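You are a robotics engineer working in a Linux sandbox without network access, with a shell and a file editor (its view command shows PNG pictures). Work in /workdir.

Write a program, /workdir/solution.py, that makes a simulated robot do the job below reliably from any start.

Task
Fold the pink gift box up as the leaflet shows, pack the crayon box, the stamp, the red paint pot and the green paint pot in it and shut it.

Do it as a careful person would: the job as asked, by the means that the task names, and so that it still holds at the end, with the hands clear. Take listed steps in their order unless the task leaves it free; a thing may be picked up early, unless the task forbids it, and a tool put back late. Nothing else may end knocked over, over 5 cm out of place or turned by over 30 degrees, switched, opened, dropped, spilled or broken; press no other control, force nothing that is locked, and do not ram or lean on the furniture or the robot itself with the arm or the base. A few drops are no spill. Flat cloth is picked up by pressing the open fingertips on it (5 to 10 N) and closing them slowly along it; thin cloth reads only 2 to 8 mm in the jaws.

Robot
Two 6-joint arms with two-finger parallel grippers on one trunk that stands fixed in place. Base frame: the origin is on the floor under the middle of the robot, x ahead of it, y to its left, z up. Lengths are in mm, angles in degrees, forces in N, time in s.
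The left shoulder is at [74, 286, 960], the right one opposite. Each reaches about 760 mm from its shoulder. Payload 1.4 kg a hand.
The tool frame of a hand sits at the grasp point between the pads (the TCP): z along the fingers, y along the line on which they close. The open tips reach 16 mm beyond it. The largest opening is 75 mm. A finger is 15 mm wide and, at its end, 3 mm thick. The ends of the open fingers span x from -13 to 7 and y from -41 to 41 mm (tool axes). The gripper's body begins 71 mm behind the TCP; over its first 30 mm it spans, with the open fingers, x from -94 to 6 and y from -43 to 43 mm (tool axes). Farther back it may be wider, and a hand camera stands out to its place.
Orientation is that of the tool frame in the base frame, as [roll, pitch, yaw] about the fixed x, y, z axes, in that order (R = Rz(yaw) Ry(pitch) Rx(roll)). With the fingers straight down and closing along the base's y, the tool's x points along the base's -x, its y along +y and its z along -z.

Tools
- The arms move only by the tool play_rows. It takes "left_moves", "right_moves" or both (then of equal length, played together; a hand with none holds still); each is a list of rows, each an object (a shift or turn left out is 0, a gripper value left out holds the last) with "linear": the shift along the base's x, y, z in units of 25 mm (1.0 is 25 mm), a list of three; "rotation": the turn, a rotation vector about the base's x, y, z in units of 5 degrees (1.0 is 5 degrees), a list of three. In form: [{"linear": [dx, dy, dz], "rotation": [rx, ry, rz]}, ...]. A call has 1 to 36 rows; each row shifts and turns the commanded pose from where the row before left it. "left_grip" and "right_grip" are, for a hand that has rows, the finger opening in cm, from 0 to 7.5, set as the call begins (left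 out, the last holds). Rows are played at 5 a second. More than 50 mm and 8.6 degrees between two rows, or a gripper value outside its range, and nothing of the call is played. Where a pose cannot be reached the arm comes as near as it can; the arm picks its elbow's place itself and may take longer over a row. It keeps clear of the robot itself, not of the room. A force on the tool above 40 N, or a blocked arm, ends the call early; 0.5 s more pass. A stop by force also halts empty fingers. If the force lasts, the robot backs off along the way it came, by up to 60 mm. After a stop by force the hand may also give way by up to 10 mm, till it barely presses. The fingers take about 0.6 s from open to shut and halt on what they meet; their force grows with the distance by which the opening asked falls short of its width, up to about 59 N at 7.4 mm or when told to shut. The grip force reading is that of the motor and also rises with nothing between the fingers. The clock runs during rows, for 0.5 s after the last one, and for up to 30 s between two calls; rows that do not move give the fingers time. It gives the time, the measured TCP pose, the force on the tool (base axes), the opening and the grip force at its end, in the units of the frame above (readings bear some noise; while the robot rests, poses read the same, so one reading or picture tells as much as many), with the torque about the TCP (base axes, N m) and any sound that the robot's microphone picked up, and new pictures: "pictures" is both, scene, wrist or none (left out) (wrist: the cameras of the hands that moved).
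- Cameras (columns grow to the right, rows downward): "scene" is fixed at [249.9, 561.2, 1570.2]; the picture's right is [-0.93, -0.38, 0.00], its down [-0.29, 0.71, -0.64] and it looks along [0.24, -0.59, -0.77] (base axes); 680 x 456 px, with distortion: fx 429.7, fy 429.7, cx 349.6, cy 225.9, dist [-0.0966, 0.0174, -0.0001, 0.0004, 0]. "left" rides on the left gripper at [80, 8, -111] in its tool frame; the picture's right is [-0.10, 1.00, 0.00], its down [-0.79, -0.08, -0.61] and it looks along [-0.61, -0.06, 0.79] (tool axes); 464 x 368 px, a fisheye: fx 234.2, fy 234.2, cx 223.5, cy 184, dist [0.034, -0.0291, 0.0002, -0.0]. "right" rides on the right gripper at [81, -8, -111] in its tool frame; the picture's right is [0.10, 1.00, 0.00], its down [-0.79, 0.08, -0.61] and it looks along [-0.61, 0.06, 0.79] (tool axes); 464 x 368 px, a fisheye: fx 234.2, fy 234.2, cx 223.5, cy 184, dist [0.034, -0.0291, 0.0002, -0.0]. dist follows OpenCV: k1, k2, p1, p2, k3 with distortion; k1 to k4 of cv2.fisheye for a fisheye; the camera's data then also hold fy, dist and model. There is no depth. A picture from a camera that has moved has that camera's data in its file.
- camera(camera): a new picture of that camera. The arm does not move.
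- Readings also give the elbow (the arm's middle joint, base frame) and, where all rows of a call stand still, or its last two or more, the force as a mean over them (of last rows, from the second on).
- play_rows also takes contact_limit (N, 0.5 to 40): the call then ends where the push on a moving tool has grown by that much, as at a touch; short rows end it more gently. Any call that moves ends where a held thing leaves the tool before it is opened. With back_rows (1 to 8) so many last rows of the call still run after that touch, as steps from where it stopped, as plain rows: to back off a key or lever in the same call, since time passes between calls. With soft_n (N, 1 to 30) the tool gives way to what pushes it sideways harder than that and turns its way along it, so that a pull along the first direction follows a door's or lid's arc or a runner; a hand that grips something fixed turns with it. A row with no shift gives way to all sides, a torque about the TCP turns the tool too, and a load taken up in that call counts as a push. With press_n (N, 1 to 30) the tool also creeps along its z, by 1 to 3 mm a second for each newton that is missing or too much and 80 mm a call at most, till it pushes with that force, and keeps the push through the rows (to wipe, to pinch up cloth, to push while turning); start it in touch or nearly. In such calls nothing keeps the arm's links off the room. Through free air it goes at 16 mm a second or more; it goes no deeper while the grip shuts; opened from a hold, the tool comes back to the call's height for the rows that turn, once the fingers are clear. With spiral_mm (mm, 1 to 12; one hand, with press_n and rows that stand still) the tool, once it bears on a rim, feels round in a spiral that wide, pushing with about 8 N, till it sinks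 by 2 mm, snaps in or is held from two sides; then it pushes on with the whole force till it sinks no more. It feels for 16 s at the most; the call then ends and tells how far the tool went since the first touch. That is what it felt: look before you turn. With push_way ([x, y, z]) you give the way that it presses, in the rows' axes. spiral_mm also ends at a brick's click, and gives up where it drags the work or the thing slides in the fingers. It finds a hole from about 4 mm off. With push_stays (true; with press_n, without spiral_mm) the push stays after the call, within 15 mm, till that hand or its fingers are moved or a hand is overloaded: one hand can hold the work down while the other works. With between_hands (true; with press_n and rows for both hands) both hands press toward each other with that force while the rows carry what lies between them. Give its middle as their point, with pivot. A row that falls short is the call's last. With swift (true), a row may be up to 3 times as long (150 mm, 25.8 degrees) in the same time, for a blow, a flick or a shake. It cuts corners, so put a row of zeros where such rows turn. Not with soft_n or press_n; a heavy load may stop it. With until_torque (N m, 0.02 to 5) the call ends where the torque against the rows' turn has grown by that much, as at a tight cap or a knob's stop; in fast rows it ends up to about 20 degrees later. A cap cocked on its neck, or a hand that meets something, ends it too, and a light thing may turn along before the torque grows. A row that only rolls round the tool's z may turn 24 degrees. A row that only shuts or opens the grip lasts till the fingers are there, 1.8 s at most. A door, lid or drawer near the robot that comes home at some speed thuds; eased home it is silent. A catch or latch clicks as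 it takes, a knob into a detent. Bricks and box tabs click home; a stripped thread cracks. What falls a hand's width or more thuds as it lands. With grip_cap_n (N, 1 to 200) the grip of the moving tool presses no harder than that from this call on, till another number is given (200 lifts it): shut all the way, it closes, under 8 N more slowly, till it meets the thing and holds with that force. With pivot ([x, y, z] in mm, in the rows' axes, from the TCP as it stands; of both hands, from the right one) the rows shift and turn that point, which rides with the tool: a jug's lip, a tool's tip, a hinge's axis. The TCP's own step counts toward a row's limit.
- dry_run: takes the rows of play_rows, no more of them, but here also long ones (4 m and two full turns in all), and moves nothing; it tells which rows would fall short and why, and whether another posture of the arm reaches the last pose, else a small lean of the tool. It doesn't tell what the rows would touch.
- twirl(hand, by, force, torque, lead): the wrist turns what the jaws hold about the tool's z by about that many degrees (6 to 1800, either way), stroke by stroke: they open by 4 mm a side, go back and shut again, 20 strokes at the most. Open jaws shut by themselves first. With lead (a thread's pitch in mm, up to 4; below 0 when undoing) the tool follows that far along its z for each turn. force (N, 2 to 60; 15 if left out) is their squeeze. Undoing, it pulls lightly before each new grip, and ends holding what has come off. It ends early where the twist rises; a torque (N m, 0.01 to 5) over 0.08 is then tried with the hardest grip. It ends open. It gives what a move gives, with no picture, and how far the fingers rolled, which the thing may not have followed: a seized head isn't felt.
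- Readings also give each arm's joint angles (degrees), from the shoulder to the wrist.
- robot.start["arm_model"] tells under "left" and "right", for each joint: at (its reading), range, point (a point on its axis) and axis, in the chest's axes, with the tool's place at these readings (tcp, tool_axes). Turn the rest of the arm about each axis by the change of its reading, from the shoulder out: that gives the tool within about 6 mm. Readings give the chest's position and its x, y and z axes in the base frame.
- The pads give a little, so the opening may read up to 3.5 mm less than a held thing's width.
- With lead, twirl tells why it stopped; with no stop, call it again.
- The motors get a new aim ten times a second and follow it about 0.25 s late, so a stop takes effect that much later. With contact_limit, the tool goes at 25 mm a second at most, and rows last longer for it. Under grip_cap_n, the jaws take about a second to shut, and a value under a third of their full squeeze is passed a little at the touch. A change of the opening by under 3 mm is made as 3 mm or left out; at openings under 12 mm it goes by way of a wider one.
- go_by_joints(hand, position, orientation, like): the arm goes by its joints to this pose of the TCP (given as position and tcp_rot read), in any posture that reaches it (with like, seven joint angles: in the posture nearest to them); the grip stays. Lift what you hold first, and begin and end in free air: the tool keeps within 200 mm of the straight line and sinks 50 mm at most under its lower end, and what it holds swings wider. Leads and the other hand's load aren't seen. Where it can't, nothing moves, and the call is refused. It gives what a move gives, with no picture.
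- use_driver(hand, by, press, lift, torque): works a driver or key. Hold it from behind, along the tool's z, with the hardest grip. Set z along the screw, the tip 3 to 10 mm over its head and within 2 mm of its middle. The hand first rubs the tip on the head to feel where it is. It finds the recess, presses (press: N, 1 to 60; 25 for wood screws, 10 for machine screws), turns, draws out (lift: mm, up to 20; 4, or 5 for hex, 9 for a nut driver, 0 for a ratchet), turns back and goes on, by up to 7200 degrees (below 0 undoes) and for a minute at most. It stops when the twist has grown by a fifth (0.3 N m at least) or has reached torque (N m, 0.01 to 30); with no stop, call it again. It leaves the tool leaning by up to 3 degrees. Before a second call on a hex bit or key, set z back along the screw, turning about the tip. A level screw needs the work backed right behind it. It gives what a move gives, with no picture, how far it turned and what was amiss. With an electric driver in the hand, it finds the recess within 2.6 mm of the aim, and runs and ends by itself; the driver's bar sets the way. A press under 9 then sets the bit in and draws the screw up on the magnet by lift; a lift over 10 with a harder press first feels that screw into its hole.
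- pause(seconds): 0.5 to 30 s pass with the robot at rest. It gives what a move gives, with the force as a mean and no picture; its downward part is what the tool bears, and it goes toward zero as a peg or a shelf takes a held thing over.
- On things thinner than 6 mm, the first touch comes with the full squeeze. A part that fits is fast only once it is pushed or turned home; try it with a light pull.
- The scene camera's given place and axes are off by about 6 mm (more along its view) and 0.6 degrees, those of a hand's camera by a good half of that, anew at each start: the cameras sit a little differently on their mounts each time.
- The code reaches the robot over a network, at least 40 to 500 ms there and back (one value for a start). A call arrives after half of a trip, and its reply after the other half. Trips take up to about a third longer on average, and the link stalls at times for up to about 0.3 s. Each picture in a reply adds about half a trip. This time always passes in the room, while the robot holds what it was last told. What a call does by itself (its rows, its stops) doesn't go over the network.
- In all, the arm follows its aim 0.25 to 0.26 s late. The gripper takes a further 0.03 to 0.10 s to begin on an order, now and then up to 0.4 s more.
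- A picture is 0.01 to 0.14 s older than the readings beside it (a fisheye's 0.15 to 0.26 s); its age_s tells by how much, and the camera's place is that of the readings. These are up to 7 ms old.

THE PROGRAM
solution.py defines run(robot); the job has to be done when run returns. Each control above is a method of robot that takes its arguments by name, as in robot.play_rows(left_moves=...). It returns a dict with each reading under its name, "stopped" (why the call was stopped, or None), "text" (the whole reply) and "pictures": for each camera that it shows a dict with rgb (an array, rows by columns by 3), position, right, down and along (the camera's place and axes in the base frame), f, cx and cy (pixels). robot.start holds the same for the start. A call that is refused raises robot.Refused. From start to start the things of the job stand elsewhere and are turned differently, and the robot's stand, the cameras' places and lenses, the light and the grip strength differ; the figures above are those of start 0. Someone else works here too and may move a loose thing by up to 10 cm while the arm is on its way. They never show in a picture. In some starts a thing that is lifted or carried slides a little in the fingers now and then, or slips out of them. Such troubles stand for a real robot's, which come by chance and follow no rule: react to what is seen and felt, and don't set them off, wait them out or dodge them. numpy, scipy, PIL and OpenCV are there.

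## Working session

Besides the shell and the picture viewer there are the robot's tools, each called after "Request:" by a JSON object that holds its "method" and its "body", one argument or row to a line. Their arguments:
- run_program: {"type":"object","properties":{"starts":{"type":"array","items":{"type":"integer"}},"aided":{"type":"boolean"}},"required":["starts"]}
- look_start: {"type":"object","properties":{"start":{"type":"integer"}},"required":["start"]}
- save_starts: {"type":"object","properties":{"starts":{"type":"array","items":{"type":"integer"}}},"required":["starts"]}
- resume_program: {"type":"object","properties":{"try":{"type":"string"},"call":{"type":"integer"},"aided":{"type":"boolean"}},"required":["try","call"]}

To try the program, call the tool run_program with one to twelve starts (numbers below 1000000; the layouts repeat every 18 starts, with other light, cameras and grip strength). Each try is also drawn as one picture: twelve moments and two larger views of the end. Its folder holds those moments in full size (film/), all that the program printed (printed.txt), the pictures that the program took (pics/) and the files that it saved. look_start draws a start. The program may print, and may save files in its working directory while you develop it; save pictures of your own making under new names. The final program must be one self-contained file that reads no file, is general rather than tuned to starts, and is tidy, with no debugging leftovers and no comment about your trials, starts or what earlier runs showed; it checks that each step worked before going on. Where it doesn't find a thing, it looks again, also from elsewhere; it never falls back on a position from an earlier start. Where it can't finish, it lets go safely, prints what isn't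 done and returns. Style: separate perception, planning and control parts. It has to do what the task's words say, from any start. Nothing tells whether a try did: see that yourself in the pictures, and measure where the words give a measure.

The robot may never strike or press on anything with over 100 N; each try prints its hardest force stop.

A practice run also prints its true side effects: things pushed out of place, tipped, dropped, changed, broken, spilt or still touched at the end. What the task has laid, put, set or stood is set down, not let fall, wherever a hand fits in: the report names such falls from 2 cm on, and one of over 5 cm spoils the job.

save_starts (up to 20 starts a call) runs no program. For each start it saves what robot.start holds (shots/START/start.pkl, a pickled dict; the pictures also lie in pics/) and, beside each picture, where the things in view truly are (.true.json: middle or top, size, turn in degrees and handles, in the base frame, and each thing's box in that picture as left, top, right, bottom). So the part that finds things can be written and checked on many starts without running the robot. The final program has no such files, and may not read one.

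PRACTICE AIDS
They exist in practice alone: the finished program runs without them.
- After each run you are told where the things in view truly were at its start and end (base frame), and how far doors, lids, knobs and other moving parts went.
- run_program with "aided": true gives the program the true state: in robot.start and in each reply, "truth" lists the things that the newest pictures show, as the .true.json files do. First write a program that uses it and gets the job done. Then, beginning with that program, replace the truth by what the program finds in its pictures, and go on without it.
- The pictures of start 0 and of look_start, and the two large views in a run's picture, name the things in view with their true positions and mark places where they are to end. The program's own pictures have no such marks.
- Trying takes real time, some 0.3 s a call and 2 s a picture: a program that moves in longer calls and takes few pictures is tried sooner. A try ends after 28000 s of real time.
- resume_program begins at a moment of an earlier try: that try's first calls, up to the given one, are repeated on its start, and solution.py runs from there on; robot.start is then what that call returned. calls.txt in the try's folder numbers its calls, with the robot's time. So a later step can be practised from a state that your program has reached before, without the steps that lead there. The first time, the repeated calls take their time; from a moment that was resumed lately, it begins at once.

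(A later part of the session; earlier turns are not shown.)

Request:
{"method": "run_program", "body": {
  "starts": [100,101,102,103,104,105,106,107,108,109,110,111],
  "aided": false
}}

```text
start 100: the program ran to its end; ended at 736 s after 532 calls; force stops 0; side effects: none; picture: runs/080_start100/film.png
truly, at the start (base frame, mm): pink gift box middle [440.0, 271.0, 741.0], turned -161.0 degrees; crayon box middle [512.0, -181.0, 757.0], turned -102.0 degrees; pink gift box inside top [440.0, 269.0, 743.0], turned -161.0 degrees; stamp middle [353.0, -140.0, 758.0], turned -111.0 degrees; red paint pot middle [443.0, -124.0, 763.0], turned -125.0 degrees; green paint pot middle [423.0, -197.0, 763.0], turned -85.0 degrees; pink gift box right back ear middle [368.0, 143.0, 741.0], turned to 0.0 degrees (shut 90.0, open 0.0); pink gift box right lid wing middle [408.0, 54.0, 741.0], turned to 0.0 degrees (shut 90.0, open 0.0); pink gift box right side middle [336.0, 236.0, 741.0], turned to 0.0 degrees (shut 90.0, open 0.0); goods board middle [430.0, -160.0, 744.0], turned -105.0 degrees; pink gift box back wall middle [471.0, 177.0, 741.0], turned to -0.0 degrees (shut 90.0, open 0.0); pink gift box right front ear middle [304.0, 333.0, 741.0], turned to -0.0 degrees (shut 90.0, open 0.0); pink gift box lid middle [501.0, 88.0, 741.0], turned to 0.0 degrees (shut 90.0, open 0.0); pink gift box lid flap middle [530.0, 3.0, 741.0], turned to 0.0 degrees (shut 90.0, open 0.0); pink gift box front wall middle [408.0, 365.0, 741.0], turned to -0.0 degrees (shut 90.0, open 0.0); pink gift box wall top middle [400.0, 390.0, 741.0], turned to -0.0 degrees (shut 90.0, open 0.0)
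truly, at the end (base frame, mm): pink gift box middle [353.0, 48.0, 741.0], turned 0.0 degrees; crayon box middle [356.0, 80.0, 752.0], turned -179.0 degrees; pink gift box inside top [353.0, 50.0, 743.0], turned 0.0 degrees; stamp middle [356.0, 17.0, 753.0], turned -89.0 degrees; green paint pot middle [402.0, 18.0, 758.0], turned -84.0 degrees; pink gift box wall top middle [353.0, -25.0, 786.0], turned to 91.1 degrees (shut 90.0, open 0.0); pink gift box front wall middle [353.0, -28.0, 764.0], turned to 89.4 degrees (shut 90.0, open 0.0); pink gift box inner wall middle [353.0, -21.0, 764.0], turned to 88.0 degrees (shut 90.0, open 0.0); pink gift box back wall middle [353.0, 126.0, 764.0], turned to 87.4 degrees (shut 90.0, open 0.0); pink gift box lid flap middle [353.0, -17.0, 762.0], turned to 84.3 degrees (shut 90.0, open 0.0); pink gift box left front ear middle [296.0, -25.0, 764.0], turned to 89.6 degrees (shut 90.0, open 0.0); pink gift box right back ear middle [414.0, 122.0, 764.0], turned to 89.4 degrees (shut 90.0, open 0.0); pink gift box left back ear middle [292.0, 122.0, 764.0], turned to 89.4 degrees (shut 90.0, open 0.0); pink gift box lid middle [353.0, 55.0, 783.0], turned to 95.3 degrees (shut 90.0, open 0.0); goods board middle [430.0, -160.0, 744.0], turned -105.0 degrees; pink gift box right lid wing middle [435.0, 54.0, 766.0], turned to 91.8 degrees (shut 90.0, open 0.0)
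truly, parts that move: pink gift box right back ear turns from 90 (shut) to 0 (open) degrees: 0 at the start, -12.5 to 166 on the way, 89.4 at the end; pink gift box right lid wing turns from 90 (shut) to 0 (open) degrees: 0 at the start, 0 to 170 on the way, 91.8 at the end; pink gift box right side turns from 90 (shut) to 0 (open) degrees: 0 at the start, 0 to 140.3 on the way, 89.7 at the end; pink gift box back wall turns from 90 (shut) to 0 (open) degrees: -0 at the start, -0.2 to 90.7 on the way, 87.4 at the end; pink gift box right front ear turns from 90 (shut) to 0 (open) degrees: -0 at the start, -12.5 to 157.7 on the way, 89.6 at the end; pink gift box lid turns from 90 (shut) to 0 (open) degrees: 0 at the start, -0.3 to 95.3 on the way, 95.3 at the end; pink gift box lid flap turns from 90 (shut) to 0 (open) degrees: 0 at the start, 0 to 115.8 on the way, 84.3 at the end; pink gift box front wall turns from 90 (shut) to 0 (open) degrees: -0 at the start, -0 to 91.1 on the way, 89.4 at the end
The box is folded, packed and shut.

start 101: the program ran to its end; ended at 877 s after 531 calls; force stops 0; side effects: none; picture: runs/080_start101/film.png
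truly, at the start (base frame, mm): pink gift box middle [401.0, 124.0, 741.0], turned -179.0 degrees; crayon box middle [475.0, -312.0, 757.0], turned -88.0 degrees; pink gift box inside top [401.0, 123.0, 743.0], turned -179.0 degrees; stamp middle [310.0, -308.0, 758.0], turned -97.0 degrees; red paint pot middle [394.0, -272.0, 763.0], turned -111.0 degrees; green paint pot middle [392.0, -348.0, 763.0], turned -71.0 degrees; pink gift box right back ear middle [295.0, 23.0, 741.0], turned to 0.0 degrees (shut 90.0, open 0.0); pink gift box right side middle [292.0, 122.0, 741.0], turned to 0.0 degrees (shut 90.0, open 0.0); goods board middle [390.0, -310.0, 744.0], turned -91.0 degrees; pink gift box right lid wing middle [307.0, -74.0, 741.0], turned to 0.0 degrees (shut 90.0, open 0.0); pink gift box back wall middle [404.0, 25.0, 741.0], turned to -0.0 degrees (shut 90.0, open 0.0); pink gift box lid flap middle [409.0, -158.0, 741.0], turned to 0.0 degrees (shut 90.0, open 0.0); pink gift box right front ear middle [290.0, 223.0, 741.0], turned to -0.0 degrees (shut 90.0, open 0.0); pink gift box lid middle [406.0, -69.0, 741.0], turned to 0.0 degrees (shut 90.0, open 0.0); pink gift box front wall middle [399.0, 224.0, 741.0], turned to -0.0 degrees (shut 90.0, open 0.0); pink gift box wall top middle [398.0, 249.0, 741.0], turned to -0.0 degrees (shut 90.0, open 0.0)
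truly, at the end (base frame, mm): pink gift box middle [350.0, 51.0, 741.0], turned -1.0 degrees; pink gift box inside top [350.0, 52.0, 743.0], turned -1.0 degrees; stamp middle [349.0, 21.0, 753.0], turned -92.0 degrees; red paint pot middle [298.0, 22.0, 758.0], turned -112.0 degrees; green paint pot middle [398.0, 18.0, 758.0], turned -72.0 degrees; pink gift box wall top middle [349.0, -23.0, 786.0], turned to 91.4 degrees (shut 90.0, open 0.0); pink gift box back wall middle [352.0, 128.0, 764.0], turned to 87.4 degrees (shut 90.0, open 0.0); pink gift box front wall middle [349.0, -26.0, 764.0], turned to 89.4 degrees (shut 90.0, open 0.0); pink gift box inner wall middle [349.0, -19.0, 764.0], turned to 87.7 degrees (shut 90.0, open 0.0); pink gift box left back ear middle [292.0, 125.0, 763.0], turned to 89.5 degrees (shut 90.0, open 0.0); pink gift box right back ear middle [413.0, 123.0, 764.0], turned to 89.4 degrees (shut 90.0, open 0.0); pink gift box lid flap middle [349.0, -15.0, 762.0], turned to 84.3 degrees (shut 90.0, open 0.0); pink gift box left front ear middle [291.0, -21.0, 763.0], turned to 89.6 degrees (shut 90.0, open 0.0); pink gift box lid middle [350.0, 58.0, 783.0], turned to 95.2 degrees (shut 90.0, open 0.0); pink gift box left lid wing middle [269.0, 58.0, 766.0], turned to 92.1 degrees (shut 90.0, open 0.0); pink gift box right lid wing middle [432.0, 54.0, 766.0], turned to 91.5 degrees (shut 90.0, open 0.0)
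truly, parts that move: pink gift box right back ear turns from 90 (shut) to 0 (open) degrees: 0 at the start, -14.4 to 167.7 on the way, 89.4 at the end; pink gift box right side turns from 90 (shut) to 0 (open) degrees: 0 at the start, 0 to 141 on the way, 90 at the end; pink gift box right lid wing turns from 90 (shut) to 0 (open) degrees: 0 at the start, 0 to 167.4 on the way, 91.5 at the end; pink gift box back wall turns from 90 (shut) to 0 (open) degrees: -0 at the start, -0.1 to 90.7 on the way, 87.4 at the end; pink gift box lid flap turns from 90 (shut) to 0 (open) degrees: 0 at the start, 0 to 114 on the way, 84.3 at the end; pink gift box right front ear turns from 90 (shut) to 0 (open) degrees: -0 at the start, -14.4 to 158.8 on the way, 89.6 at the end; pink gift box lid turns from 90 (shut) to 0 (open) degrees: 0 at the start, -0.3 to 95.3 on the way, 95.2 at the end; pink gift box front wall turns from 90 (shut) to 0 (open) degrees: -0 at the start, -0 to 90.7 on the way, 89.4 at the end
The box is folded, packed and shut.

start 102: the program ran to its end; ended at 745 s after 544 calls; force stops 0; side effects: none; picture: runs/080_start102/film.png
truly, at the start (base frame, mm): pink gift box middle [440.0, 128.0, 741.0], turned 146.0 degrees; crayon box middle [571.0, -225.0, 757.0], turned -87.0 degrees; pink gift box inside top [439.0, 127.0, 743.0], turned 146.0 degrees; stamp middle [406.0, -225.0, 758.0], turned -96.0 degrees; red paint pot middle [489.0, -187.0, 763.0], turned -110.0 degrees; green paint pot middle [489.0, -263.0, 763.0], turned -70.0 degrees; pink gift box right lid wing middle [248.0, 21.0, 741.0], turned to 0.0 degrees (shut 90.0, open 0.0); pink gift box right back ear middle [294.0, 107.0, 741.0], turned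 to 0.0 degrees (shut 90.0, open 0.0); pink gift box lid middle [332.0, -32.0, 741.0], turned to -0.0 degrees (shut 90.0, open 0.0); pink gift box back wall middle [384.0, 46.0, 741.0], turned to -0.0 degrees (shut 90.0, open 0.0); pink gift box lid flap middle [282.0, -106.0, 741.0], turned to 0.0 degrees (shut 90.0, open 0.0); pink gift box right side middle [349.0, 189.0, 741.0], turned to 0.0 degrees (shut 90.0, open 0.0); pink gift box left lid wing middle [412.0, -90.0, 741.0], turned to 0.0 degrees (shut 90.0, open 0.0); goods board middle [486.0, -225.0, 744.0], turned -90.0 degrees; pink gift box left back ear middle [475.0, -15.0, 741.0], turned to 0.0 degrees (shut 90.0, open 0.0); pink gift box left side middle [530.0, 67.0, 741.0], turned to 0.0 degrees (shut 90.0, open 0.0)
truly, at the end (base frame, mm): pink gift box middle [377.0, 50.0, 741.0], turned 1.0 degrees; crayon box middle [382.0, 79.0, 752.0], turned 1.0 degrees; pink gift box inside top [377.0, 52.0, 743.0], turned 1.0 degrees; stamp middle [377.0, 21.0, 753.0], turned -89.0 degrees; pink gift box wall top middle [378.0, -23.0, 787.0], turned to 89.9 degrees (shut 90.0, open 0.0); pink gift box front wall middle [378.0, -27.0, 764.0], turned to 89.4 degrees (shut 90.0, open 0.0); pink gift box back wall middle [377.0, 128.0, 764.0], turned to 87.4 degrees (shut 90.0, open 0.0); pink gift box inner wall middle [378.0, -19.0, 764.0], turned to 89.2 degrees (shut 90.0, open 0.0); pink gift box lid flap middle [378.0, -15.0, 762.0], turned to 84.4 degrees (shut 90.0, open 0.0); pink gift box left front ear middle [321.0, -24.0, 763.0], turned to 89.6 degrees (shut 90.0, open 0.0); pink gift box left back ear middle [316.0, 123.0, 763.0], turned to 90.1 degrees (shut 90.0, open 0.0); pink gift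 box right back ear middle [438.0, 124.0, 764.0], turned to 89.6 degrees (shut 90.0, open 0.0); pink gift box lid middle [377.0, 57.0, 783.0], turned to 95.2 degrees (shut 90.0, open 0.0); pink gift box left side middle [291.0, 50.0, 764.0], turned to 91.5 degrees (shut 90.0, open 0.0); pink gift box left lid wing middle [295.0, 55.0, 766.0], turned to 90.8 degrees (shut 90.0, open 0.0); pink gift box right lid wing middle [459.0, 56.0, 766.0], turned to 91.8 degrees (shut 90.0, open 0.0)
truly, parts that move: pink gift box right lid wing turns from 90 (shut) to 0 (open) degrees: 0 at the start, 0 to 169.8 on the way, 91.8 at the end; pink gift box right back ear turns from 90 (shut) to 0 (open) degrees: 0 at the start, -12.8 to 167.1 on the way, 89.6 at the end; pink gift box lid turns from 90 (shut) to 0 (open) degrees: -0 at the start, -0.2 to 95.2 on the way, 95.2 at the end; pink gift box back wall turns from 90 (shut) to 0 (open) degrees: -0 at the start, -0.2 to 90.7 on the way, 87.4 at the end; pink gift box lid flap turns from 90 (shut) to 0 (open) degrees: 0 at the start, 0 to 116.6 on the way, 84.4 at the end; pink gift box right side turns from 90 (shut) to 0 (open) degrees: 0 at the start, 0 to 140.3 on the way, 90 at the end; pink gift box left lid wing turns from 90 (shut) to 0 (open) degrees: 0 at the start, 0 to 168.8 on the way, 90.8 at the end; pink gift box left back ear turns from 90 (shut) to 0 (open) degrees: 0 at the start, -12.5 to 168.8 on the way, 90.1 at the end
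The box is folded, packed and shut.

start 103: the program ran to its end; ended at 883 s after 604 calls; force stops 0; side effects: gift box flap is still touched; gift red pot was dropped, not set down; red paint pot was let fall 6 cm into its place; picture: runs/080_start103/film.png
truly, at the start (base frame, mm): pink gift box middle [461.0, 213.0, 741.0], turned 175.0 degrees; crayon box middle [602.0, -194.0, 757.0], turned -79.0 degrees; pink gift box inside top [461.0, 211.0, 743.0], turned 175.0 degrees; stamp middle [439.0, -218.0, 758.0], turned -88.0 degrees; red paint pot middle [516.0, -168.0, 763.0], turned -102.0 degrees; green paint pot middle [527.0, -244.0, 763.0], turned -62.0 degrees; pink gift box right back ear middle [344.0, 124.0, 741.0], turned to 0.0 degrees (shut 90.0, open 0.0); pink gift box right lid wing middle [345.0, 26.0, 741.0], turned to 0.0 degrees (shut 90.0, open 0.0); pink gift box right side middle [352.0, 223.0, 741.0], turned to 0.0 degrees (shut 90.0, open 0.0); pink gift box lid flap middle [437.0, -69.0, 741.0], turned to 0.0 degrees (shut 90.0, open 0.0); pink gift box back wall middle [453.0, 114.0, 741.0], turned to -0.0 degrees (shut 90.0, open 0.0); pink gift box lid middle [444.0, 21.0, 741.0], turned to 0.0 degrees (shut 90.0, open 0.0); goods board middle [518.0, -207.0, 744.0], turned -82.0 degrees; pink gift box right front ear middle [361.0, 324.0, 741.0], turned to -0.0 degrees (shut 90.0, open 0.0); pink gift box left lid wing middle [543.0, 9.0, 741.0], turned to 0.0 degrees (shut 90.0, open 0.0); pink gift box left back ear middle [561.0, 105.0, 741.0], turned to 0.0 degrees (shut 90.0, open 0.0)
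truly, at the end (base frame, mm): pink gift box middle [372.0, 57.0, 741.0], turned 0.0 degrees; crayon box middle [602.0, -194.0, 757.0], turned -79.0 degrees; pink gift box inside top [372.0, 58.0, 743.0], turned 0.0 degrees; stamp middle [376.0, 26.0, 753.0], turned -89.0 degrees; red paint pot middle [393.0, -101.0, 759.0], turned -64.0 degrees; green paint pot middle [421.0, 24.0, 758.0], turned -62.0 degrees; pink gift box lid flap middle [371.0, 219.0, 917.0], turned to 60.7 degrees (shut 90.0, open 0.0); pink gift box lid middle [371.0, 196.0, 839.0], turned to 14.2 degrees (shut 90.0, open 0.0); pink gift box left lid wing middle [289.0, 182.0, 849.0], turned to 90.1 degrees (shut 90.0, open 0.0); pink gift box right lid wing middle [452.0, 182.0, 849.0], turned to 92.6 degrees (shut 90.0, open 0.0); pink gift box back wall middle [371.0, 148.0, 758.0], turned to 48.4 degrees (shut 90.0, open 0.0); pink gift box left back ear middle [310.0, 128.0, 764.0], turned to 93.9 degrees (shut 90.0, open 0.0); pink gift box right back ear middle [432.0, 128.0, 764.0], turned to 93.6 degrees (shut 90.0, open 0.0); pink gift box left side middle [285.0, 56.0, 764.0], turned to 90.1 degrees (shut 90.0, open 0.0); pink gift box right side middle [458.0, 57.0, 764.0], turned to 90.2 degrees (shut 90.0, open 0.0); pink gift box wall top middle [372.0, -17.0, 786.0], turned to 90.7 degrees (shut 90.0, open 0.0)
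truly, parts that move: pink gift box right back ear turns from 90 (shut) to 0 (open) degrees: 0 at the start, -8.7 to 167.3 on the way, 93.6 at the end; pink gift box right lid wing turns from 90 (shut) to 0 (open) degrees: 0 at the start, 0 to 168.9 on the way, 92.6 at the end; pink gift box right side turns from 90 (shut) to 0 (open) degrees: 0 at the start, 0 to 138.6 on the way, 90.2 at the end; pink gift box lid flap turns from 90 (shut) to 0 (open) degrees: 0 at the start, 0 to 113.4 on the way, 60.7 at the end; pink gift box back wall turns from 90 (shut) to 0 (open) degrees: -0 at the start, -0.4 to 49 on the way, 48.4 at the end; pink gift box lid turns from 90 (shut) to 0 (open) degrees: 0 at the start, -0.3 to 33.4 on the way, 14.2 at the end; pink gift box right front ear turns from 90 (shut) to 0 (open) degrees: -0 at the start, -8.7 to 157.7 on the way, 89.6 at the end; pink gift box left lid wing turns from 90 (shut) to 0 (open) degrees: 0 at the start, 0 to 167.6 on the way, 90.1 at the end
Stopped because the red paint pot was not found. Not done: packing; shutting the lid.

start 104: the program ran to its end; ended at 728 s after 540 calls; force stops 1, the hardest at 40 N; side effects: none; picture: runs/080_start104/film.png
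truly, at the start (base frame, mm): pink gift box middle [497.0, 198.0, 741.0], turned -160.0 degrees; crayon box middle [599.0, -242.0, 757.0], turned -93.0 degrees; pink gift box inside top [498.0, 196.0, 743.0], turned -160.0 degrees; stamp middle [435.0, -224.0, 758.0], turned -102.0 degrees; red paint pot middle [521.0, -195.0, 763.0], turned -116.0 degrees; green paint pot middle [513.0, -271.0, 763.0], turned -76.0 degrees; pink gift box right side middle [394.0, 161.0, 741.0], turned to 0.0 degrees (shut 90.0, open 0.0); pink gift box right back ear middle [428.0, 68.0, 741.0], turned to 0.0 degrees (shut 90.0, open 0.0); pink gift box right front ear middle [360.0, 257.0, 741.0], turned to -0.0 degrees (shut 90.0, open 0.0); pink gift box right lid wing middle [470.0, -20.0, 741.0], turned to 0.0 degrees (shut 90.0, open 0.0); pink gift box back wall middle [530.0, 104.0, 741.0], turned to -0.0 degrees (shut 90.0, open 0.0); pink gift box front wall middle [464.0, 291.0, 741.0], turned to -0.0 degrees (shut 90.0, open 0.0); pink gift box wall top middle [455.0, 316.0, 741.0], turned to -0.0 degrees (shut 90.0, open 0.0); pink gift box lid middle [562.0, 16.0, 741.0], turned to 0.0 degrees (shut 90.0, open 0.0); pink gift box inner wall middle [446.0, 340.0, 741.0], turned to 0.0 degrees (shut 90.0, open 0.0)
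truly, at the end (base frame, mm): pink gift box middle [357.0, 53.0, 741.0], turned 0.0 degrees; crayon box middle [357.0, 86.0, 752.0], turned 1.0 degrees; pink gift box inside top [357.0, 55.0, 743.0], turned 0.0 degrees; stamp middle [357.0, 24.0, 753.0], turned -90.0 degrees; pink gift box wall top middle [357.0, -21.0, 786.0], turned to 90.9 degrees (shut 90.0, open 0.0); pink gift box front wall middle [357.0, -24.0, 764.0], turned to 89.4 degrees (shut 90.0, open 0.0); pink gift box inner wall middle [357.0, -17.0, 764.0], turned to 88.2 degrees (shut 90.0, open 0.0); pink gift box lid flap middle [357.0, -12.0, 762.0], turned to 84.3 degrees (shut 90.0, open 0.0); pink gift box back wall middle [357.0, 130.0, 764.0], turned to 87.4 degrees (shut 90.0, open 0.0); pink gift box left front ear middle [299.0, -20.0, 764.0], turned to 89.6 degrees (shut 90.0, open 0.0); pink gift box left back ear middle [296.0, 126.0, 764.0], turned to 89.4 degrees (shut 90.0, open 0.0); pink gift box right back ear middle [418.0, 126.0, 764.0], turned to 89.4 degrees (shut 90.0, open 0.0); pink gift box lid middle [357.0, 60.0, 783.0], turned to 95.3 degrees (shut 90.0, open 0.0); pink gift box left lid wing middle [275.0, 58.0, 766.0], turned to 91.6 degrees (shut 90.0, open 0.0); pink gift box left side middle [270.0, 53.0, 764.0], turned to 90.4 degrees (shut 90.0, open 0.0); pink gift box right lid wing middle [439.0, 58.0, 766.0], turned to 89.6 degrees (shut 90.0, open 0.0)
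truly, parts that move: pink gift box right side turns from 90 (shut) to 0 (open) degrees: 0 at the start, 0 to 139.6 on the way, 89.8 at the end; pink gift box right back ear turns from 90 (shut) to 0 (open) degrees: 0 at the start, -10.8 to 169.1 on the way, 89.4 at the end; pink gift box right front ear turns from 90 (shut) to 0 (open) degrees: -0 at the start, -10.8 to 158.1 on the way, 89.6 at the end; pink gift box right lid wing turns from 90 (shut) to 0 (open) degrees: 0 at the start, 0 to 166 on the way, 89.6 at the end; pink gift box back wall turns from 90 (shut) to 0 (open) degrees: -0 at the start, -0.1 to 90.7 on the way, 87.4 at the end; pink gift box front wall turns from 90 (shut) to 0 (open) degrees: -0 at the start, -0.1 to 90.8 on the way, 89.4 at the end; pink gift box wall top turns from 90 (shut) to 0 (open) degrees: -0 at the start, -0 to 98.4 on the way, 90.9 at the end; pink gift box lid turns from 90 (shut) to 0 (open) degrees: 0 at the start, -0.2 to 95.3 on the way, 95.3 at the end
The box is folded, packed and shut.

start 105: the program ran to its end; ended at 859 s after 598 calls; force stops 0; side effects: gift board was pushed out of place; picture: runs/080_start105/film.png
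truly, at the start (base frame, mm): pink gift box middle [438.0, 107.0, 741.0], turned 158.0 degrees; crayon box middle [620.0, -289.0, 757.0], turned -82.0 degrees; pink gift box inside top [437.0, 105.0, 743.0], turned 158.0 degrees; stamp middle [455.0, -305.0, 758.0], turned -91.0 degrees; red paint pot middle [534.0, -259.0, 763.0], turned -105.0 degrees; green paint pot middle [542.0, -335.0, 763.0], turned -65.0 degrees; pink gift box right back ear middle [300.0, 56.0, 741.0], turned to 0.0 degrees (shut 90.0, open 0.0); pink gift box right side middle [336.0, 147.0, 741.0], turned to 0.0 degrees (shut 90.0, open 0.0); pink gift box back wall middle [401.0, 15.0, 741.0], turned to -0.0 degrees (shut 90.0, open 0.0); pink gift box right lid wing middle [273.0, -39.0, 741.0], turned to 0.0 degrees (shut 90.0, open 0.0); pink gift box lid middle [366.0, -73.0, 741.0], turned to -0.0 degrees (shut 90.0, open 0.0); pink gift box right front ear middle [374.0, 242.0, 741.0], turned to -0.0 degrees (shut 90.0, open 0.0); pink gift box front wall middle [474.0, 199.0, 741.0], turned to -0.0 degrees (shut 90.0, open 0.0); pink gift box left back ear middle [502.0, -25.0, 741.0], turned to 0.0 degrees (shut 90.0, open 0.0); pink gift box left side middle [539.0, 67.0, 741.0], turned to 0.0 degrees (shut 90.0, open 0.0); pink gift box wall top middle [484.0, 223.0, 741.0], turned to -0.0 degrees (shut 90.0, open 0.0)
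truly, at the end (base frame, mm): pink gift box middle [331.0, 46.0, 741.0], turned -2.0 degrees; crayon box middle [330.0, 75.0, 752.0], turned -1.0 degrees; pink gift box inside top [331.0, 48.0, 743.0], turned -2.0 degrees; red paint pot middle [280.0, 18.0, 758.0], turned -105.0 degrees; green paint pot middle [380.0, 12.0, 758.0], turned -36.0 degrees; pink gift box wall top middle [329.0, -28.0, 786.0], turned to 91.3 degrees (shut 90.0, open 0.0); pink gift box front wall middle [329.0, -31.0, 764.0], turned to 89.4 degrees (shut 90.0, open 0.0); pink gift box inner wall middle [330.0, -24.0, 764.0], turned to 87.8 degrees (shut 90.0, open 0.0); pink gift box lid flap middle [330.0, -19.0, 762.0], turned to 84.3 degrees (shut 90.0, open 0.0); pink gift box back wall middle [334.0, 124.0, 764.0], turned to 87.4 degrees (shut 90.0, open 0.0); pink gift box left front ear middle [272.0, -26.0, 763.0], turned to 89.6 degrees (shut 90.0, open 0.0); pink gift box right back ear middle [394.0, 118.0, 764.0], turned to 89.4 degrees (shut 90.0, open 0.0); pink gift box left back ear middle [273.0, 121.0, 763.0], turned to 89.5 degrees (shut 90.0, open 0.0); pink gift box lid middle [332.0, 53.0, 783.0], turned to 95.3 degrees (shut 90.0, open 0.0); pink gift box left side middle [246.0, 48.0, 764.0], turned to 91.6 degrees (shut 90.0, open 0.0); pink gift box left lid wing middle [250.0, 53.0, 766.0], turned to 90.6 degrees (shut 90.0, open 0.0)
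truly, parts that move: pink gift box right back ear turns from 90 (shut) to 0 (open) degrees: 0 at the start, -18.6 to 169.3 on the way, 89.4 at the end; pink gift box right side turns from 90 (shut) to 0 (open) degrees: 0 at the start, 0 to 142.7 on the way, 90.1 at the end; pink gift box back wall turns from 90 (shut) to 0 (open) degrees: -0 at the start, -0.3 to 90.7 on the way, 87.4 at the end; pink gift box right lid wing turns from 90 (shut) to 0 (open) degrees: 0 at the start, 0 to 169.7 on the way, 91.3 at the end; pink gift box lid turns from 90 (shut) to 0 (open) degrees: -0 at the start, -0.3 to 95.3 on the way, 95.3 at the end; pink gift box right front ear turns from 90 (shut) to 0 (open) degrees: -0 at the start, -18.6 to 155.9 on the way, 89.6 at the end; pink gift box front wall turns from 90 (shut) to 0 (open) degrees: -0 at the start, -0 to 91 on the way, 89.4 at the end; pink gift box left back ear turns from 90 (shut) to 0 (open) degrees: 0 at the start, -18.7 to 169.7 on the way, 89.5 at the end
The box is folded, packed and shut.

start 106: the program ran to its end; ended at 899 s after 561 calls; force stops 0; side effects: none; picture: runs/080_start106/film.png
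truly, at the start (base frame, mm): pink gift box middle [441.0, 211.0, 741.0], turned 154.0 degrees; crayon box middle [561.0, -232.0, 757.0], turned -84.0 degrees; pink gift box inside top [441.0, 209.0, 743.0], turned 154.0 degrees; stamp middle [396.0, -242.0, 758.0], turned -93.0 degrees; red paint pot middle [477.0, -199.0, 763.0], turned -107.0 degrees; green paint pot middle [482.0, -275.0, 763.0], turned -67.0 degrees; pink gift box right lid wing middle [265.0, 79.0, 741.0], turned to 0.0 degrees (shut 90.0, open 0.0); pink gift box right back ear middle [300.0, 171.0, 741.0], turned to 0.0 degrees (shut 90.0, open 0.0); pink gift box lid middle [355.0, 37.0, 741.0], turned to -0.0 degrees (shut 90.0, open 0.0); pink gift box back wall middle [397.0, 122.0, 741.0], turned to -0.0 degrees (shut 90.0, open 0.0); pink gift box lid flap middle [315.0, -43.0, 741.0], turned to 0.0 degrees (shut 90.0, open 0.0); pink gift box right side middle [344.0, 259.0, 741.0], turned to 0.0 degrees (shut 90.0, open 0.0); pink gift box left lid wing middle [443.0, -9.0, 741.0], turned to 0.0 degrees (shut 90.0, open 0.0); pink gift box left back ear middle [495.0, 74.0, 741.0], turned to 0.0 degrees (shut 90.0, open 0.0); goods board middle [476.0, -237.0, 744.0], turned -87.0 degrees; pink gift box right front ear middle [389.0, 350.0, 741.0], turned to -0.0 degrees (shut 90.0, open 0.0)
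truly, at the end (base frame, mm): pink gift box middle [361.0, 55.0, 741.0], turned 1.0 degrees; crayon box middle [360.0, 86.0, 752.0], turned 1.0 degrees; pink gift box inside top [361.0, 56.0, 743.0], turned 1.0 degrees; stamp middle [360.0, 24.0, 753.0], turned -91.0 degrees; pink gift box wall top middle [362.0, -19.0, 787.0], turned to 90.6 degrees (shut 90.0, open 0.0); pink gift box back wall middle [360.0, 132.0, 764.0], turned to 87.4 degrees (shut 90.0, open 0.0); pink gift box front wall middle [362.0, -22.0, 764.0], turned to 89.3 degrees (shut 90.0, open 0.0); pink gift box inner wall middle [362.0, -15.0, 764.0], turned to 88.5 degrees (shut 90.0, open 0.0); pink gift box lid flap middle [362.0, -10.0, 762.0], turned to 84.3 degrees (shut 90.0, open 0.0); pink gift box left front ear middle [304.0, -19.0, 764.0], turned to 89.6 degrees (shut 90.0, open 0.0); pink gift box left back ear middle [299.0, 127.0, 764.0], turned to 89.4 degrees (shut 90.0, open 0.0); pink gift box right back ear middle [421.0, 129.0, 764.0], turned to 89.4 degrees (shut 90.0, open 0.0); pink gift box lid middle [361.0, 62.0, 783.0], turned to 95.3 degrees (shut 90.0, open 0.0); pink gift box left lid wing middle [280.0, 59.0, 766.0], turned to 92.5 degrees (shut 90.0, open 0.0); pink gift box left side middle [274.0, 54.0, 764.0], turned to 89.8 degrees (shut 90.0, open 0.0); pink gift box right lid wing middle [443.0, 61.0, 766.0], turned to 91.3 degrees (shut 90.0, open 0.0)
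truly, parts that move: pink gift box right lid wing turns from 90 (shut) to 0 (open) degrees: 0 at the start, 0 to 167.5 on the way, 91.3 at the end; pink gift box right back ear turns from 90 (shut) to 0 (open) degrees: 0 at the start, -15.8 to 165.4 on the way, 89.4 at the end; pink gift box lid turns from 90 (shut) to 0 (open) degrees: -0 at the start, -0.3 to 95.3 on the way, 95.3 at the end; pink gift box back wall turns from 90 (shut) to 0 (open) degrees: -0 at the start, -0.4 to 90.7 on the way, 87.4 at the end; pink gift box lid flap turns from 90 (shut) to 0 (open) degrees: 0 at the start, 0 to 110.3 on the way, 84.3 at the end; pink gift box right side turns from 90 (shut) to 0 (open) degrees: 0 at the start, 0 to 141.6 on the way, 89.7 at the end; pink gift box left lid wing turns from 90 (shut) to 0 (open) degrees: 0 at the start, 0 to 170 on the way, 92.5 at the end; pink gift box left back ear turns from 90 (shut) to 0 (open) degrees: 0 at the start, -14.6 to 165.5 on the way, 89.4 at the end
The box is folded, packed and shut.

start 107: the program ran to its end; ended at 886 s after 547 calls; force stops 1, the hardest at 40 N; side effects: none; picture: runs/080_start107/film.png
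truly, at the start (base frame, mm): pink gift box middle [356.0, 318.0, 741.0], turned 180.0 degrees; crayon box middle [461.0, -144.0, 757.0], turned -88.0 degrees; pink gift box inside top [356.0, 317.0, 743.0], turned 180.0 degrees; stamp middle [296.0, -142.0, 758.0], turned -97.0 degrees; red paint pot middle [379.0, -105.0, 763.0], turned -111.0 degrees; green paint pot middle [378.0, -181.0, 763.0], turned -71.0 degrees; goods board middle [376.0, -143.0, 744.0], turned -91.0 degrees; pink gift box right lid wing middle [257.0, 122.0, 741.0], turned to 0.0 degrees (shut 90.0, open 0.0); pink gift box right back ear middle [247.0, 220.0, 741.0], turned to 0.0 degrees (shut 90.0, open 0.0); pink gift box lid middle [356.0, 125.0, 741.0], turned to 0.0 degrees (shut 90.0, open 0.0); pink gift box back wall middle [356.0, 219.0, 741.0], turned to -0.0 degrees (shut 90.0, open 0.0); pink gift box lid flap middle [356.0, 36.0, 741.0], turned to 0.0 degrees (shut 90.0, open 0.0); pink gift box right side middle [247.0, 318.0, 741.0], turned to 0.0 degrees (shut 90.0, open 0.0); pink gift box left lid wing middle [455.0, 122.0, 741.0], turned to 0.0 degrees (shut 90.0, open 0.0); pink gift box left back ear middle [465.0, 220.0, 741.0], turned to 0.0 degrees (shut 90.0, open 0.0); pink gift box left side middle [466.0, 318.0, 741.0], turned to 0.0 degrees (shut 90.0, open 0.0)
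truly, at the end (base frame, mm): pink gift box middle [359.0, 52.0, 741.0], turned -1.0 degrees; pink gift box inside top [359.0, 54.0, 743.0], turned -1.0 degrees; stamp middle [355.0, 23.0, 753.0], turned 180.0 degrees; red paint pot middle [307.0, 24.0, 758.0], turned -115.0 degrees; green paint pot middle [405.0, 22.0, 758.0], turned -71.0 degrees; pink gift box wall top middle [358.0, -22.0, 786.0], turned to 91.4 degrees (shut 90.0, open 0.0); pink gift box back wall middle [360.0, 130.0, 764.0], turned to 87.5 degrees (shut 90.0, open 0.0); pink gift box front wall middle [358.0, -25.0, 764.0], turned to 89.4 degrees (shut 90.0, open 0.0); pink gift box inner wall middle [358.0, -18.0, 764.0], turned to 87.8 degrees (shut 90.0, open 0.0); pink gift box lid flap middle [358.0, -13.0, 762.0], turned to 84.3 degrees (shut 90.0, open 0.0); pink gift box left front ear middle [301.0, -21.0, 764.0], turned to 89.6 degrees (shut 90.0, open 0.0); pink gift box right back ear middle [421.0, 124.0, 764.0], turned to 90.4 degrees (shut 90.0, open 0.0); pink gift box left back ear middle [299.0, 125.0, 764.0], turned to 90.8 degrees (shut 90.0, open 0.0); pink gift box lid middle [359.0, 59.0, 783.0], turned to 95.2 degrees (shut 90.0, open 0.0); goods board middle [376.0, -143.0, 744.0], turned -91.0 degrees; pink gift box right lid wing middle [441.0, 56.0, 766.0], turned to 91.3 degrees (shut 90.0, open 0.0)
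truly, parts that move: pink gift box right lid wing turns from 90 (shut) to 0 (open) degrees: 0 at the start, 0 to 169.4 on the way, 91.3 at the end; pink gift box right back ear turns from 90 (shut) to 0 (open) degrees: 0 at the start, -15.6 to 168.7 on the way, 90.4 at the end; pink gift box lid turns from 90 (shut) to 0 (open) degrees: 0 at the start, -0.3 to 95.2 on the way, 95.2 at the end; pink gift box back wall turns from 90 (shut) to 0 (open) degrees: -0 at the start, -0.1 to 90.7 on the way, 87.5 at the end; pink gift box lid flap turns from 90 (shut) to 0 (open) degrees: 0 at the start, 0 to 112.2 on the way, 84.3 at the end; pink gift box right side turns from 90 (shut) to 0 (open) degrees: 0 at the start, 0 to 141.5 on the way, 89.9 at the end; pink gift box left lid wing turns from 90 (shut) to 0 (open) degrees: 0 at the start, 0 to 170 on the way, 93.3 at the end; pink gift box left back ear turns from 90 (shut) to 0 (open) degrees: 0 at the start, -17.3 to 168.7 on the way, 90.8 at the end
The box is folded, packed and shut.

start 108: the program ran to its end; ended at 1042 s after 597 calls; force stops 0; side effects: none; picture: runs/080_start108/film.png
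truly, at the start (base frame, mm): pink gift box middle [468.0, 160.0, 741.0], turned 159.0 degrees; crayon box middle [592.0, -303.0, 757.0], turned -87.0 degrees; pink gift box inside top [468.0, 158.0, 743.0], turned 159.0 degrees; stamp middle [427.0, -302.0, 758.0], turned -96.0 degrees; red paint pot middle [510.0, -264.0, 763.0], turned -110.0 degrees; green paint pot middle [510.0, -340.0, 763.0], turned -70.0 degrees; pink gift box right back ear middle [331.0, 107.0, 741.0], turned to 0.0 degrees (shut 90.0, open 0.0); pink gift box right lid wing middle [305.0, 13.0, 741.0], turned to 0.0 degrees (shut 90.0, open 0.0); pink gift box right side middle [367.0, 199.0, 741.0], turned to 0.0 degrees (shut 90.0, open 0.0); pink gift box lid middle [398.0, -21.0, 741.0], turned to 0.0 degrees (shut 90.0, open 0.0); pink gift box back wall middle [432.0, 67.0, 741.0], turned to -0.0 degrees (shut 90.0, open 0.0); pink gift box lid flap middle [366.0, -104.0, 741.0], turned to 0.0 degrees (shut 90.0, open 0.0); pink gift box right front ear middle [404.0, 294.0, 741.0], turned to -0.0 degrees (shut 90.0, open 0.0); pink gift box left lid wing middle [490.0, -59.0, 741.0], turned to 0.0 degrees (shut 90.0, open 0.0); pink gift box left back ear middle [534.0, 28.0, 741.0], turned to 0.0 degrees (shut 90.0, open 0.0); pink gift box front wall middle [504.0, 252.0, 741.0], turned to -0.0 degrees (shut 90.0, open 0.0)
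truly, at the end (base frame, mm): pink gift box middle [360.0, 52.0, 741.0], turned -1.0 degrees; crayon box middle [363.0, 87.0, 752.0], turned 178.0 degrees; pink gift box inside top [361.0, 53.0, 743.0], turned -1.0 degrees; stamp middle [358.0, 24.0, 753.0], turned -91.0 degrees; pink gift box wall top middle [359.0, -22.0, 787.0], turned to 89.9 degrees (shut 90.0, open 0.0); pink gift box front wall middle [359.0, -25.0, 764.0], turned to 89.4 degrees (shut 90.0, open 0.0); pink gift box inner wall middle [359.0, -18.0, 764.0], turned to 89.2 degrees (shut 90.0, open 0.0); pink gift box back wall middle [362.0, 129.0, 764.0], turned to 87.4 degrees (shut 90.0, open 0.0); pink gift box lid flap middle [359.0, -14.0, 762.0], turned to 84.3 degrees (shut 90.0, open 0.0); pink gift box left front ear middle [301.0, -21.0, 764.0], turned to 89.6 degrees (shut 90.0, open 0.0); pink gift box right back ear middle [423.0, 124.0, 764.0], turned to 89.4 degrees (shut 90.0, open 0.0); pink gift box left back ear middle [301.0, 126.0, 764.0], turned to 89.4 degrees (shut 90.0, open 0.0); pink gift box lid middle [361.0, 59.0, 783.0], turned to 95.3 degrees (shut 90.0, open 0.0); pink gift box left lid wing middle [279.0, 58.0, 766.0], turned to 91.5 degrees (shut 90.0, open 0.0); pink gift box left side middle [274.0, 53.0, 764.0], turned to 90.1 degrees (shut 90.0, open 0.0); pink gift box right lid wing middle [442.0, 55.0, 766.0], turned to 90.4 degrees (shut 90.0, open 0.0)
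truly, parts that move: pink gift box right back ear turns from 90 (shut) to 0 (open) degrees: 0 at the start, -7.1 to 166.1 on the way, 89.4 at the end; pink gift box right lid wing turns from 90 (shut) to 0 (open) degrees: 0 at the start, 0 to 166.4 on the way, 90.4 at the end; pink gift box right side turns from 90 (shut) to 0 (open) degrees: 0 at the start, 0 to 137.4 on the way, 89.9 at the end; pink gift box lid turns from 90 (shut) to 0 (open) degrees: 0 at the start, -0.3 to 95.3 on the way, 95.3 at the end; pink gift box back wall turns from 90 (shut) to 0 (open) degrees: -0 at the start, -0.1 to 90.7 on the way, 87.4 at the end; pink gift box lid flap turns from 90 (shut) to 0 (open) degrees: 0 at the start, 0 to 109.6 on the way, 84.3 at the end; pink gift box right front ear turns from 90 (shut) to 0 (open) degrees: -0 at the start, -7.2 to 156.7 on the way, 89.6 at the end; pink gift box left lid wing turns from 90 (shut) to 0 (open) degrees: 0 at the start, 0 to 166.6 on the way, 91.5 at the end
The box is folded, packed and shut.

start 109: the program ran to its end; ended at 540 s after 369 calls; force stops 1, the hardest at 40 N; side effects: none; picture: runs/080_start109/film.png
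truly, at the start (base frame, mm): pink gift box middle [430.0, 256.0, 741.0], turned 161.0 degrees; crayon box middle [521.0, -177.0, 757.0], turned -81.0 degrees; pink gift box inside top [429.0, 254.0, 743.0], turned 161.0 degrees; stamp middle [357.0, -193.0, 758.0], turned -90.0 degrees; red paint pot middle [436.0, -147.0, 763.0], turned -104.0 degrees; green paint pot middle [443.0, -223.0, 763.0], turned -64.0 degrees; pink gift box right lid wing middle [273.0, 102.0, 741.0], turned to 0.0 degrees (shut 90.0, open 0.0); pink gift box right back ear middle [295.0, 197.0, 741.0], turned to 0.0 degrees (shut 90.0, open 0.0); pink gift box lid middle [368.0, 73.0, 741.0], turned to 0.0 degrees (shut 90.0, open 0.0); pink gift box lid flap middle [339.0, -12.0, 741.0], turned to 0.0 degrees (shut 90.0, open 0.0); pink gift box back wall middle [398.0, 162.0, 741.0], turned to -0.0 degrees (shut 90.0, open 0.0); pink gift box right side middle [326.0, 291.0, 741.0], turned to 0.0 degrees (shut 90.0, open 0.0); pink gift box left lid wing middle [461.0, 38.0, 741.0], turned to 0.0 degrees (shut 90.0, open 0.0); pink gift box left back ear middle [501.0, 127.0, 741.0], turned to 0.0 degrees (shut 90.0, open 0.0); pink gift box left side middle [533.0, 221.0, 741.0], turned to 0.0 degrees (shut 90.0, open 0.0); pink gift box right front ear middle [359.0, 387.0, 741.0], turned to -0.0 degrees (shut 90.0, open 0.0)
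truly, at the end (base frame, mm): pink gift box middle [368.0, 136.0, 742.0], turned 0.0 degrees; crayon box middle [521.0, -177.0, 757.0], turned -81.0 degrees; pink gift box inside top [368.0, 138.0, 743.0], turned 0.0 degrees; stamp middle [357.0, -193.0, 758.0], turned -90.0 degrees; red paint pot middle [436.0, -147.0, 763.0], turned -104.0 degrees; green paint pot middle [443.0, -223.0, 763.0], turned -64.0 degrees; pink gift box inner wall middle [367.0, -1.0, 785.0], turned to 1.5 degrees (shut 90.0, open 0.0); pink gift box wall top middle [367.0, 19.0, 769.0], turned to 4.8 degrees (shut 90.0, open 0.0); pink gift box back wall middle [368.0, 235.0, 742.0], turned to 0.0 degrees (shut 90.0, open 0.0); pink gift box right back ear middle [459.0, 234.0, 764.0], turned to 0.1 degrees (shut 90.0, open 0.0); pink gift box left back ear middle [278.0, 235.0, 764.0], turned to 0.0 degrees (shut 90.0, open 0.0); pink gift box front wall middle [367.0, 40.0, 754.0], turned to 33.6 degrees (shut 90.0, open 0.0); pink gift box left front ear middle [305.0, 59.0, 768.0], turned to 82.4 degrees (shut 90.0, open 0.0); pink gift box right front ear middle [430.0, 58.0, 769.0], turned to 81.9 degrees (shut 90.0, open 0.0); pink gift box right side middle [458.0, 135.0, 764.0], turned to 80.0 degrees (shut 90.0, open 0.0); pink gift box left side middle [277.0, 136.0, 764.0], turned to 80.3 degrees (shut 90.0, open 0.0)
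truly, parts that move: pink gift box right lid wing turns from 90 (shut) to 0 (open) degrees: 0 at the start, 0 to 169.3 on the way, 91.3 at the end; pink gift box right back ear turns from 90 (shut) to 0 (open) degrees: 0 at the start, -9.1 to 0.1 on the way, 0.1 at the end; pink gift box lid turns from 90 (shut) to 0 (open) degrees: 0 at the start, -0.1 to 0.2 on the way, -0 at the end; pink gift box lid flap turns from 90 (shut) to 0 (open) degrees: 0 at the start, 0 to 110.1 on the way, 57.6 at the end; pink gift box back wall turns from 90 (shut) to 0 (open) degrees: -0 at the start, -0.4 to 0.4 on the way, 0 at the end; pink gift box right side turns from 90 (shut) to 0 (open) degrees: 0 at the start, 0 to 138.4 on the way, 80 at the end; pink gift box left lid wing turns from 90 (shut) to 0 (open) degrees: 0 at the start, 0 to 166.4 on the way, 91.4 at the end; pink gift box left back ear turns from 90 (shut) to 0 (open) degrees: 0 at the start, -8.6 to 0.4 on the way, 0 at the end
Stopped because the front strip could not be lifted. Not done: the front ears; the front wall; the back wall; packing; shutting the lid.

start 110: the program ran to its end; ended at 737 s after 547 calls; force stops 0; side effects: none; picture: runs/080_start110/film.png
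truly, at the start (base frame, mm): pink gift box middle [439.0, 268.0, 741.0], turned -152.0 degrees; crayon box middle [516.0, -230.0, 757.0], turned -100.0 degrees; pink gift box inside top [439.0, 266.0, 743.0], turned -152.0 degrees; stamp middle [355.0, -194.0, 758.0], turned -109.0 degrees; red paint pot middle [444.0, -175.0, 763.0], turned -123.0 degrees; green paint pot middle [427.0, -249.0, 763.0], turned -83.0 degrees; pink gift box right back ear middle [390.0, 129.0, 741.0], turned to 0.0 degrees (shut 90.0, open 0.0); pink gift box right side middle [343.0, 216.0, 741.0], turned to 0.0 degrees (shut 90.0, open 0.0); pink gift box right lid wing middle [444.0, 48.0, 741.0], turned to 0.0 degrees (shut 90.0, open 0.0); pink gift box back wall middle [486.0, 180.0, 741.0], turned to -0.0 degrees (shut 90.0, open 0.0); pink gift box right front ear middle [294.0, 306.0, 741.0], turned to -0.0 degrees (shut 90.0, open 0.0); goods board middle [433.0, -211.0, 744.0], turned -103.0 degrees; pink gift box lid middle [530.0, 98.0, 741.0], turned to 0.0 degrees (shut 90.0, open 0.0); pink gift box front wall middle [392.0, 355.0, 741.0], turned to -0.0 degrees (shut 90.0, open 0.0); pink gift box wall top middle [379.0, 378.0, 741.0], turned to -0.0 degrees (shut 90.0, open 0.0); pink gift box lid flap middle [573.0, 19.0, 741.0], turned to 0.0 degrees (shut 90.0, open 0.0)
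truly, at the end (base frame, mm): pink gift box middle [348.0, 49.0, 741.0], turned 0.0 degrees; pink gift box inside top [348.0, 51.0, 743.0], turned 0.0 degrees; stamp middle [349.0, 18.0, 753.0], turned -90.0 degrees; green paint pot middle [396.0, 17.0, 758.0], turned -82.0 degrees; pink gift box wall top middle [348.0, -25.0, 786.0], turned to 90.9 degrees (shut 90.0, open 0.0); pink gift box back wall middle [349.0, 127.0, 764.0], turned to 87.4 degrees (shut 90.0, open 0.0); pink gift box front wall middle [348.0, -28.0, 764.0], turned to 89.4 degrees (shut 90.0, open 0.0); pink gift box inner wall middle [348.0, -21.0, 764.0], turned to 88.2 degrees (shut 90.0, open 0.0); pink gift box left back ear middle [288.0, 123.0, 764.0], turned to 89.4 degrees (shut 90.0, open 0.0); pink gift box lid flap middle [348.0, -16.0, 762.0], turned to 84.3 degrees (shut 90.0, open 0.0); pink gift box right back ear middle [410.0, 122.0, 764.0], turned to 89.4 degrees (shut 90.0, open 0.0); pink gift box left front ear middle [290.0, -24.0, 764.0], turned to 89.6 degrees (shut 90.0, open 0.0); pink gift box lid middle [348.0, 56.0, 783.0], turned to 95.3 degrees (shut 90.0, open 0.0); pink gift box left lid wing middle [267.0, 54.0, 766.0], turned to 90.8 degrees (shut 90.0, open 0.0); pink gift box left side middle [262.0, 49.0, 764.0], turned to 89.8 degrees (shut 90.0, open 0.0); pink gift box right side middle [435.0, 48.0, 764.0], turned to 90.2 degrees (shut 90.0, open 0.0)
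truly, parts that move: pink gift box right back ear turns from 90 (shut) to 0 (open) degrees: 0 at the start, -14.5 to 167.6 on the way, 89.4 at the end; pink gift box right side turns from 90 (shut) to 0 (open) degrees: 0 at the start, 0 to 141.4 on the way, 90.2 at the end; pink gift box right lid wing turns from 90 (shut) to 0 (open) degrees: 0 at the start, 0 to 165.5 on the way, 89.5 at the end; pink gift box back wall turns from 90 (shut) to 0 (open) degrees: -0 at the start, -0.1 to 90.7 on the way, 87.4 at the end; pink gift box right front ear turns from 90 (shut) to 0 (open) degrees: -0 at the start, -14.5 to 159.6 on the way, 89.6 at the end; pink gift box lid turns from 90 (shut) to 0 (open) degrees: 0 at the start, -0.3 to 95.3 on the way, 95.3 at the end; pink gift box front wall turns from 90 (shut) to 0 (open) degrees: -0 at the start, -0.4 to 90.7 on the way, 89.4 at the end; pink gift box wall top turns from 90 (shut) to 0 (open) degrees: -0 at the start, -0.1 to 97.8 on the way, 90.9 at the end
The box is folded, packed and shut.

start 111: the program ran to its end; ended at 746 s after 544 calls; force stops 0; side effects: none; picture: runs/080_start111/film.png
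truly, at the start (base frame, mm): pink gift box middle [393.0, 248.0, 741.0], turned -153.0 degrees; crayon box middle [533.0, -165.0, 757.0], turned -59.0 degrees; pink gift box inside top [394.0, 247.0, 743.0], turned -153.0 degrees; stamp middle [386.0, -241.0, 758.0], turned -68.0 degrees; red paint pot middle [442.0, -169.0, 763.0], turned -82.0 degrees; green paint pot middle [478.0, -236.0, 763.0], turned -42.0 degrees; pink gift box right back ear middle [341.0, 111.0, 741.0], turned to 0.0 degrees (shut 90.0, open 0.0); pink gift box right side middle [296.0, 198.0, 741.0], turned to 0.0 degrees (shut 90.0, open 0.0); pink gift box back wall middle [439.0, 160.0, 741.0], turned to -0.0 degrees (shut 90.0, open 0.0); pink gift box right lid wing middle [395.0, 28.0, 741.0], turned to 0.0 degrees (shut 90.0, open 0.0); goods board middle [457.0, -204.0, 744.0], turned -62.0 degrees; pink gift box right front ear middle [250.0, 289.0, 741.0], turned to -0.0 degrees (shut 90.0, open 0.0); pink gift box lid middle [481.0, 76.0, 741.0], turned to 0.0 degrees (shut 90.0, open 0.0); pink gift box front wall middle [348.0, 336.0, 741.0], turned to -0.0 degrees (shut 90.0, open 0.0); pink gift box wall top middle [336.0, 359.0, 741.0], turned to -0.0 degrees (shut 90.0, open 0.0); pink gift box lid flap middle [522.0, -4.0, 741.0], turned to 0.0 degrees (shut 90.0, open 0.0)
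truly, at the end (base frame, mm): pink gift box middle [361.0, 50.0, 741.0], turned 0.0 degrees; crayon box middle [358.0, 80.0, 752.0], turned 0.0 degrees; pink gift box inside top [361.0, 52.0, 743.0], turned 0.0 degrees; stamp middle [360.0, 20.0, 753.0], turned -90.0 degrees; pink gift box wall top middle [360.0, -23.0, 787.0], turned to 89.8 degrees (shut 90.0, open 0.0); pink gift box front wall middle [360.0, -26.0, 764.0], turned to 89.4 degrees (shut 90.0, open 0.0); pink gift box inner wall middle [360.0, -19.0, 764.0], turned to 89.3 degrees (shut 90.0, open 0.0); pink gift box back wall middle [361.0, 128.0, 764.0], turned to 87.4 degrees (shut 90.0, open 0.0); pink gift box lid flap middle [360.0, -15.0, 762.0], turned to 84.3 degrees (shut 90.0, open 0.0); pink gift box left front ear middle [303.0, -23.0, 763.0], turned to 89.6 degrees (shut 90.0, open 0.0); pink gift box right back ear middle [422.0, 124.0, 764.0], turned to 89.4 degrees (shut 90.0, open 0.0); pink gift box left back ear middle [301.0, 124.0, 763.0], turned to 89.5 degrees (shut 90.0, open 0.0); pink gift box lid middle [361.0, 57.0, 783.0], turned to 95.3 degrees (shut 90.0, open 0.0); pink gift box right lid wing middle [442.0, 55.0, 766.0], turned to 90.5 degrees (shut 90.0, open 0.0); pink gift box right side middle [447.0, 50.0, 764.0], turned to 89.7 degrees (shut 90.0, open 0.0); pink gift box left side middle [275.0, 51.0, 764.0], turned to 91.5 degrees (shut 90.0, open 0.0)
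truly, parts that move: pink gift box right back ear turns from 90 (shut) to 0 (open) degrees: 0 at the start, -10.9 to 165.1 on the way, 89.4 at the end; pink gift box right side turns from 90 (shut) to 0 (open) degrees: 0 at the start, 0 to 139.6 on the way, 89.7 at the end; pink gift box back wall turns from 90 (shut) to 0 (open) degrees: -0 at the start, -0.1 to 90.7 on the way, 87.4 at the end; pink gift box right lid wing turns from 90 (shut) to 0 (open) degrees: 0 at the start, 0 to 167.5 on the way, 90.5 at the end; pink gift box right front ear turns from 90 (shut) to 0 (open) degrees: -0 at the start, -10.9 to 161.4 on the way, 89.6 at the end; pink gift box lid turns from 90 (shut) to 0 (open) degrees: 0 at the start, -0.4 to 95.3 on the way, 95.3 at the end; pink gift box front wall turns from 90 (shut) to 0 (open) degrees: -0 at the start, -3.4 to 91.2 on the way, 89.4 at the end; pink gift box wall top turns from 90 (shut) to 0 (open) degrees: -0 at the start, -0 to 98.9 on the way, 89.8 at the end
The box is folded, packed and shut.
```

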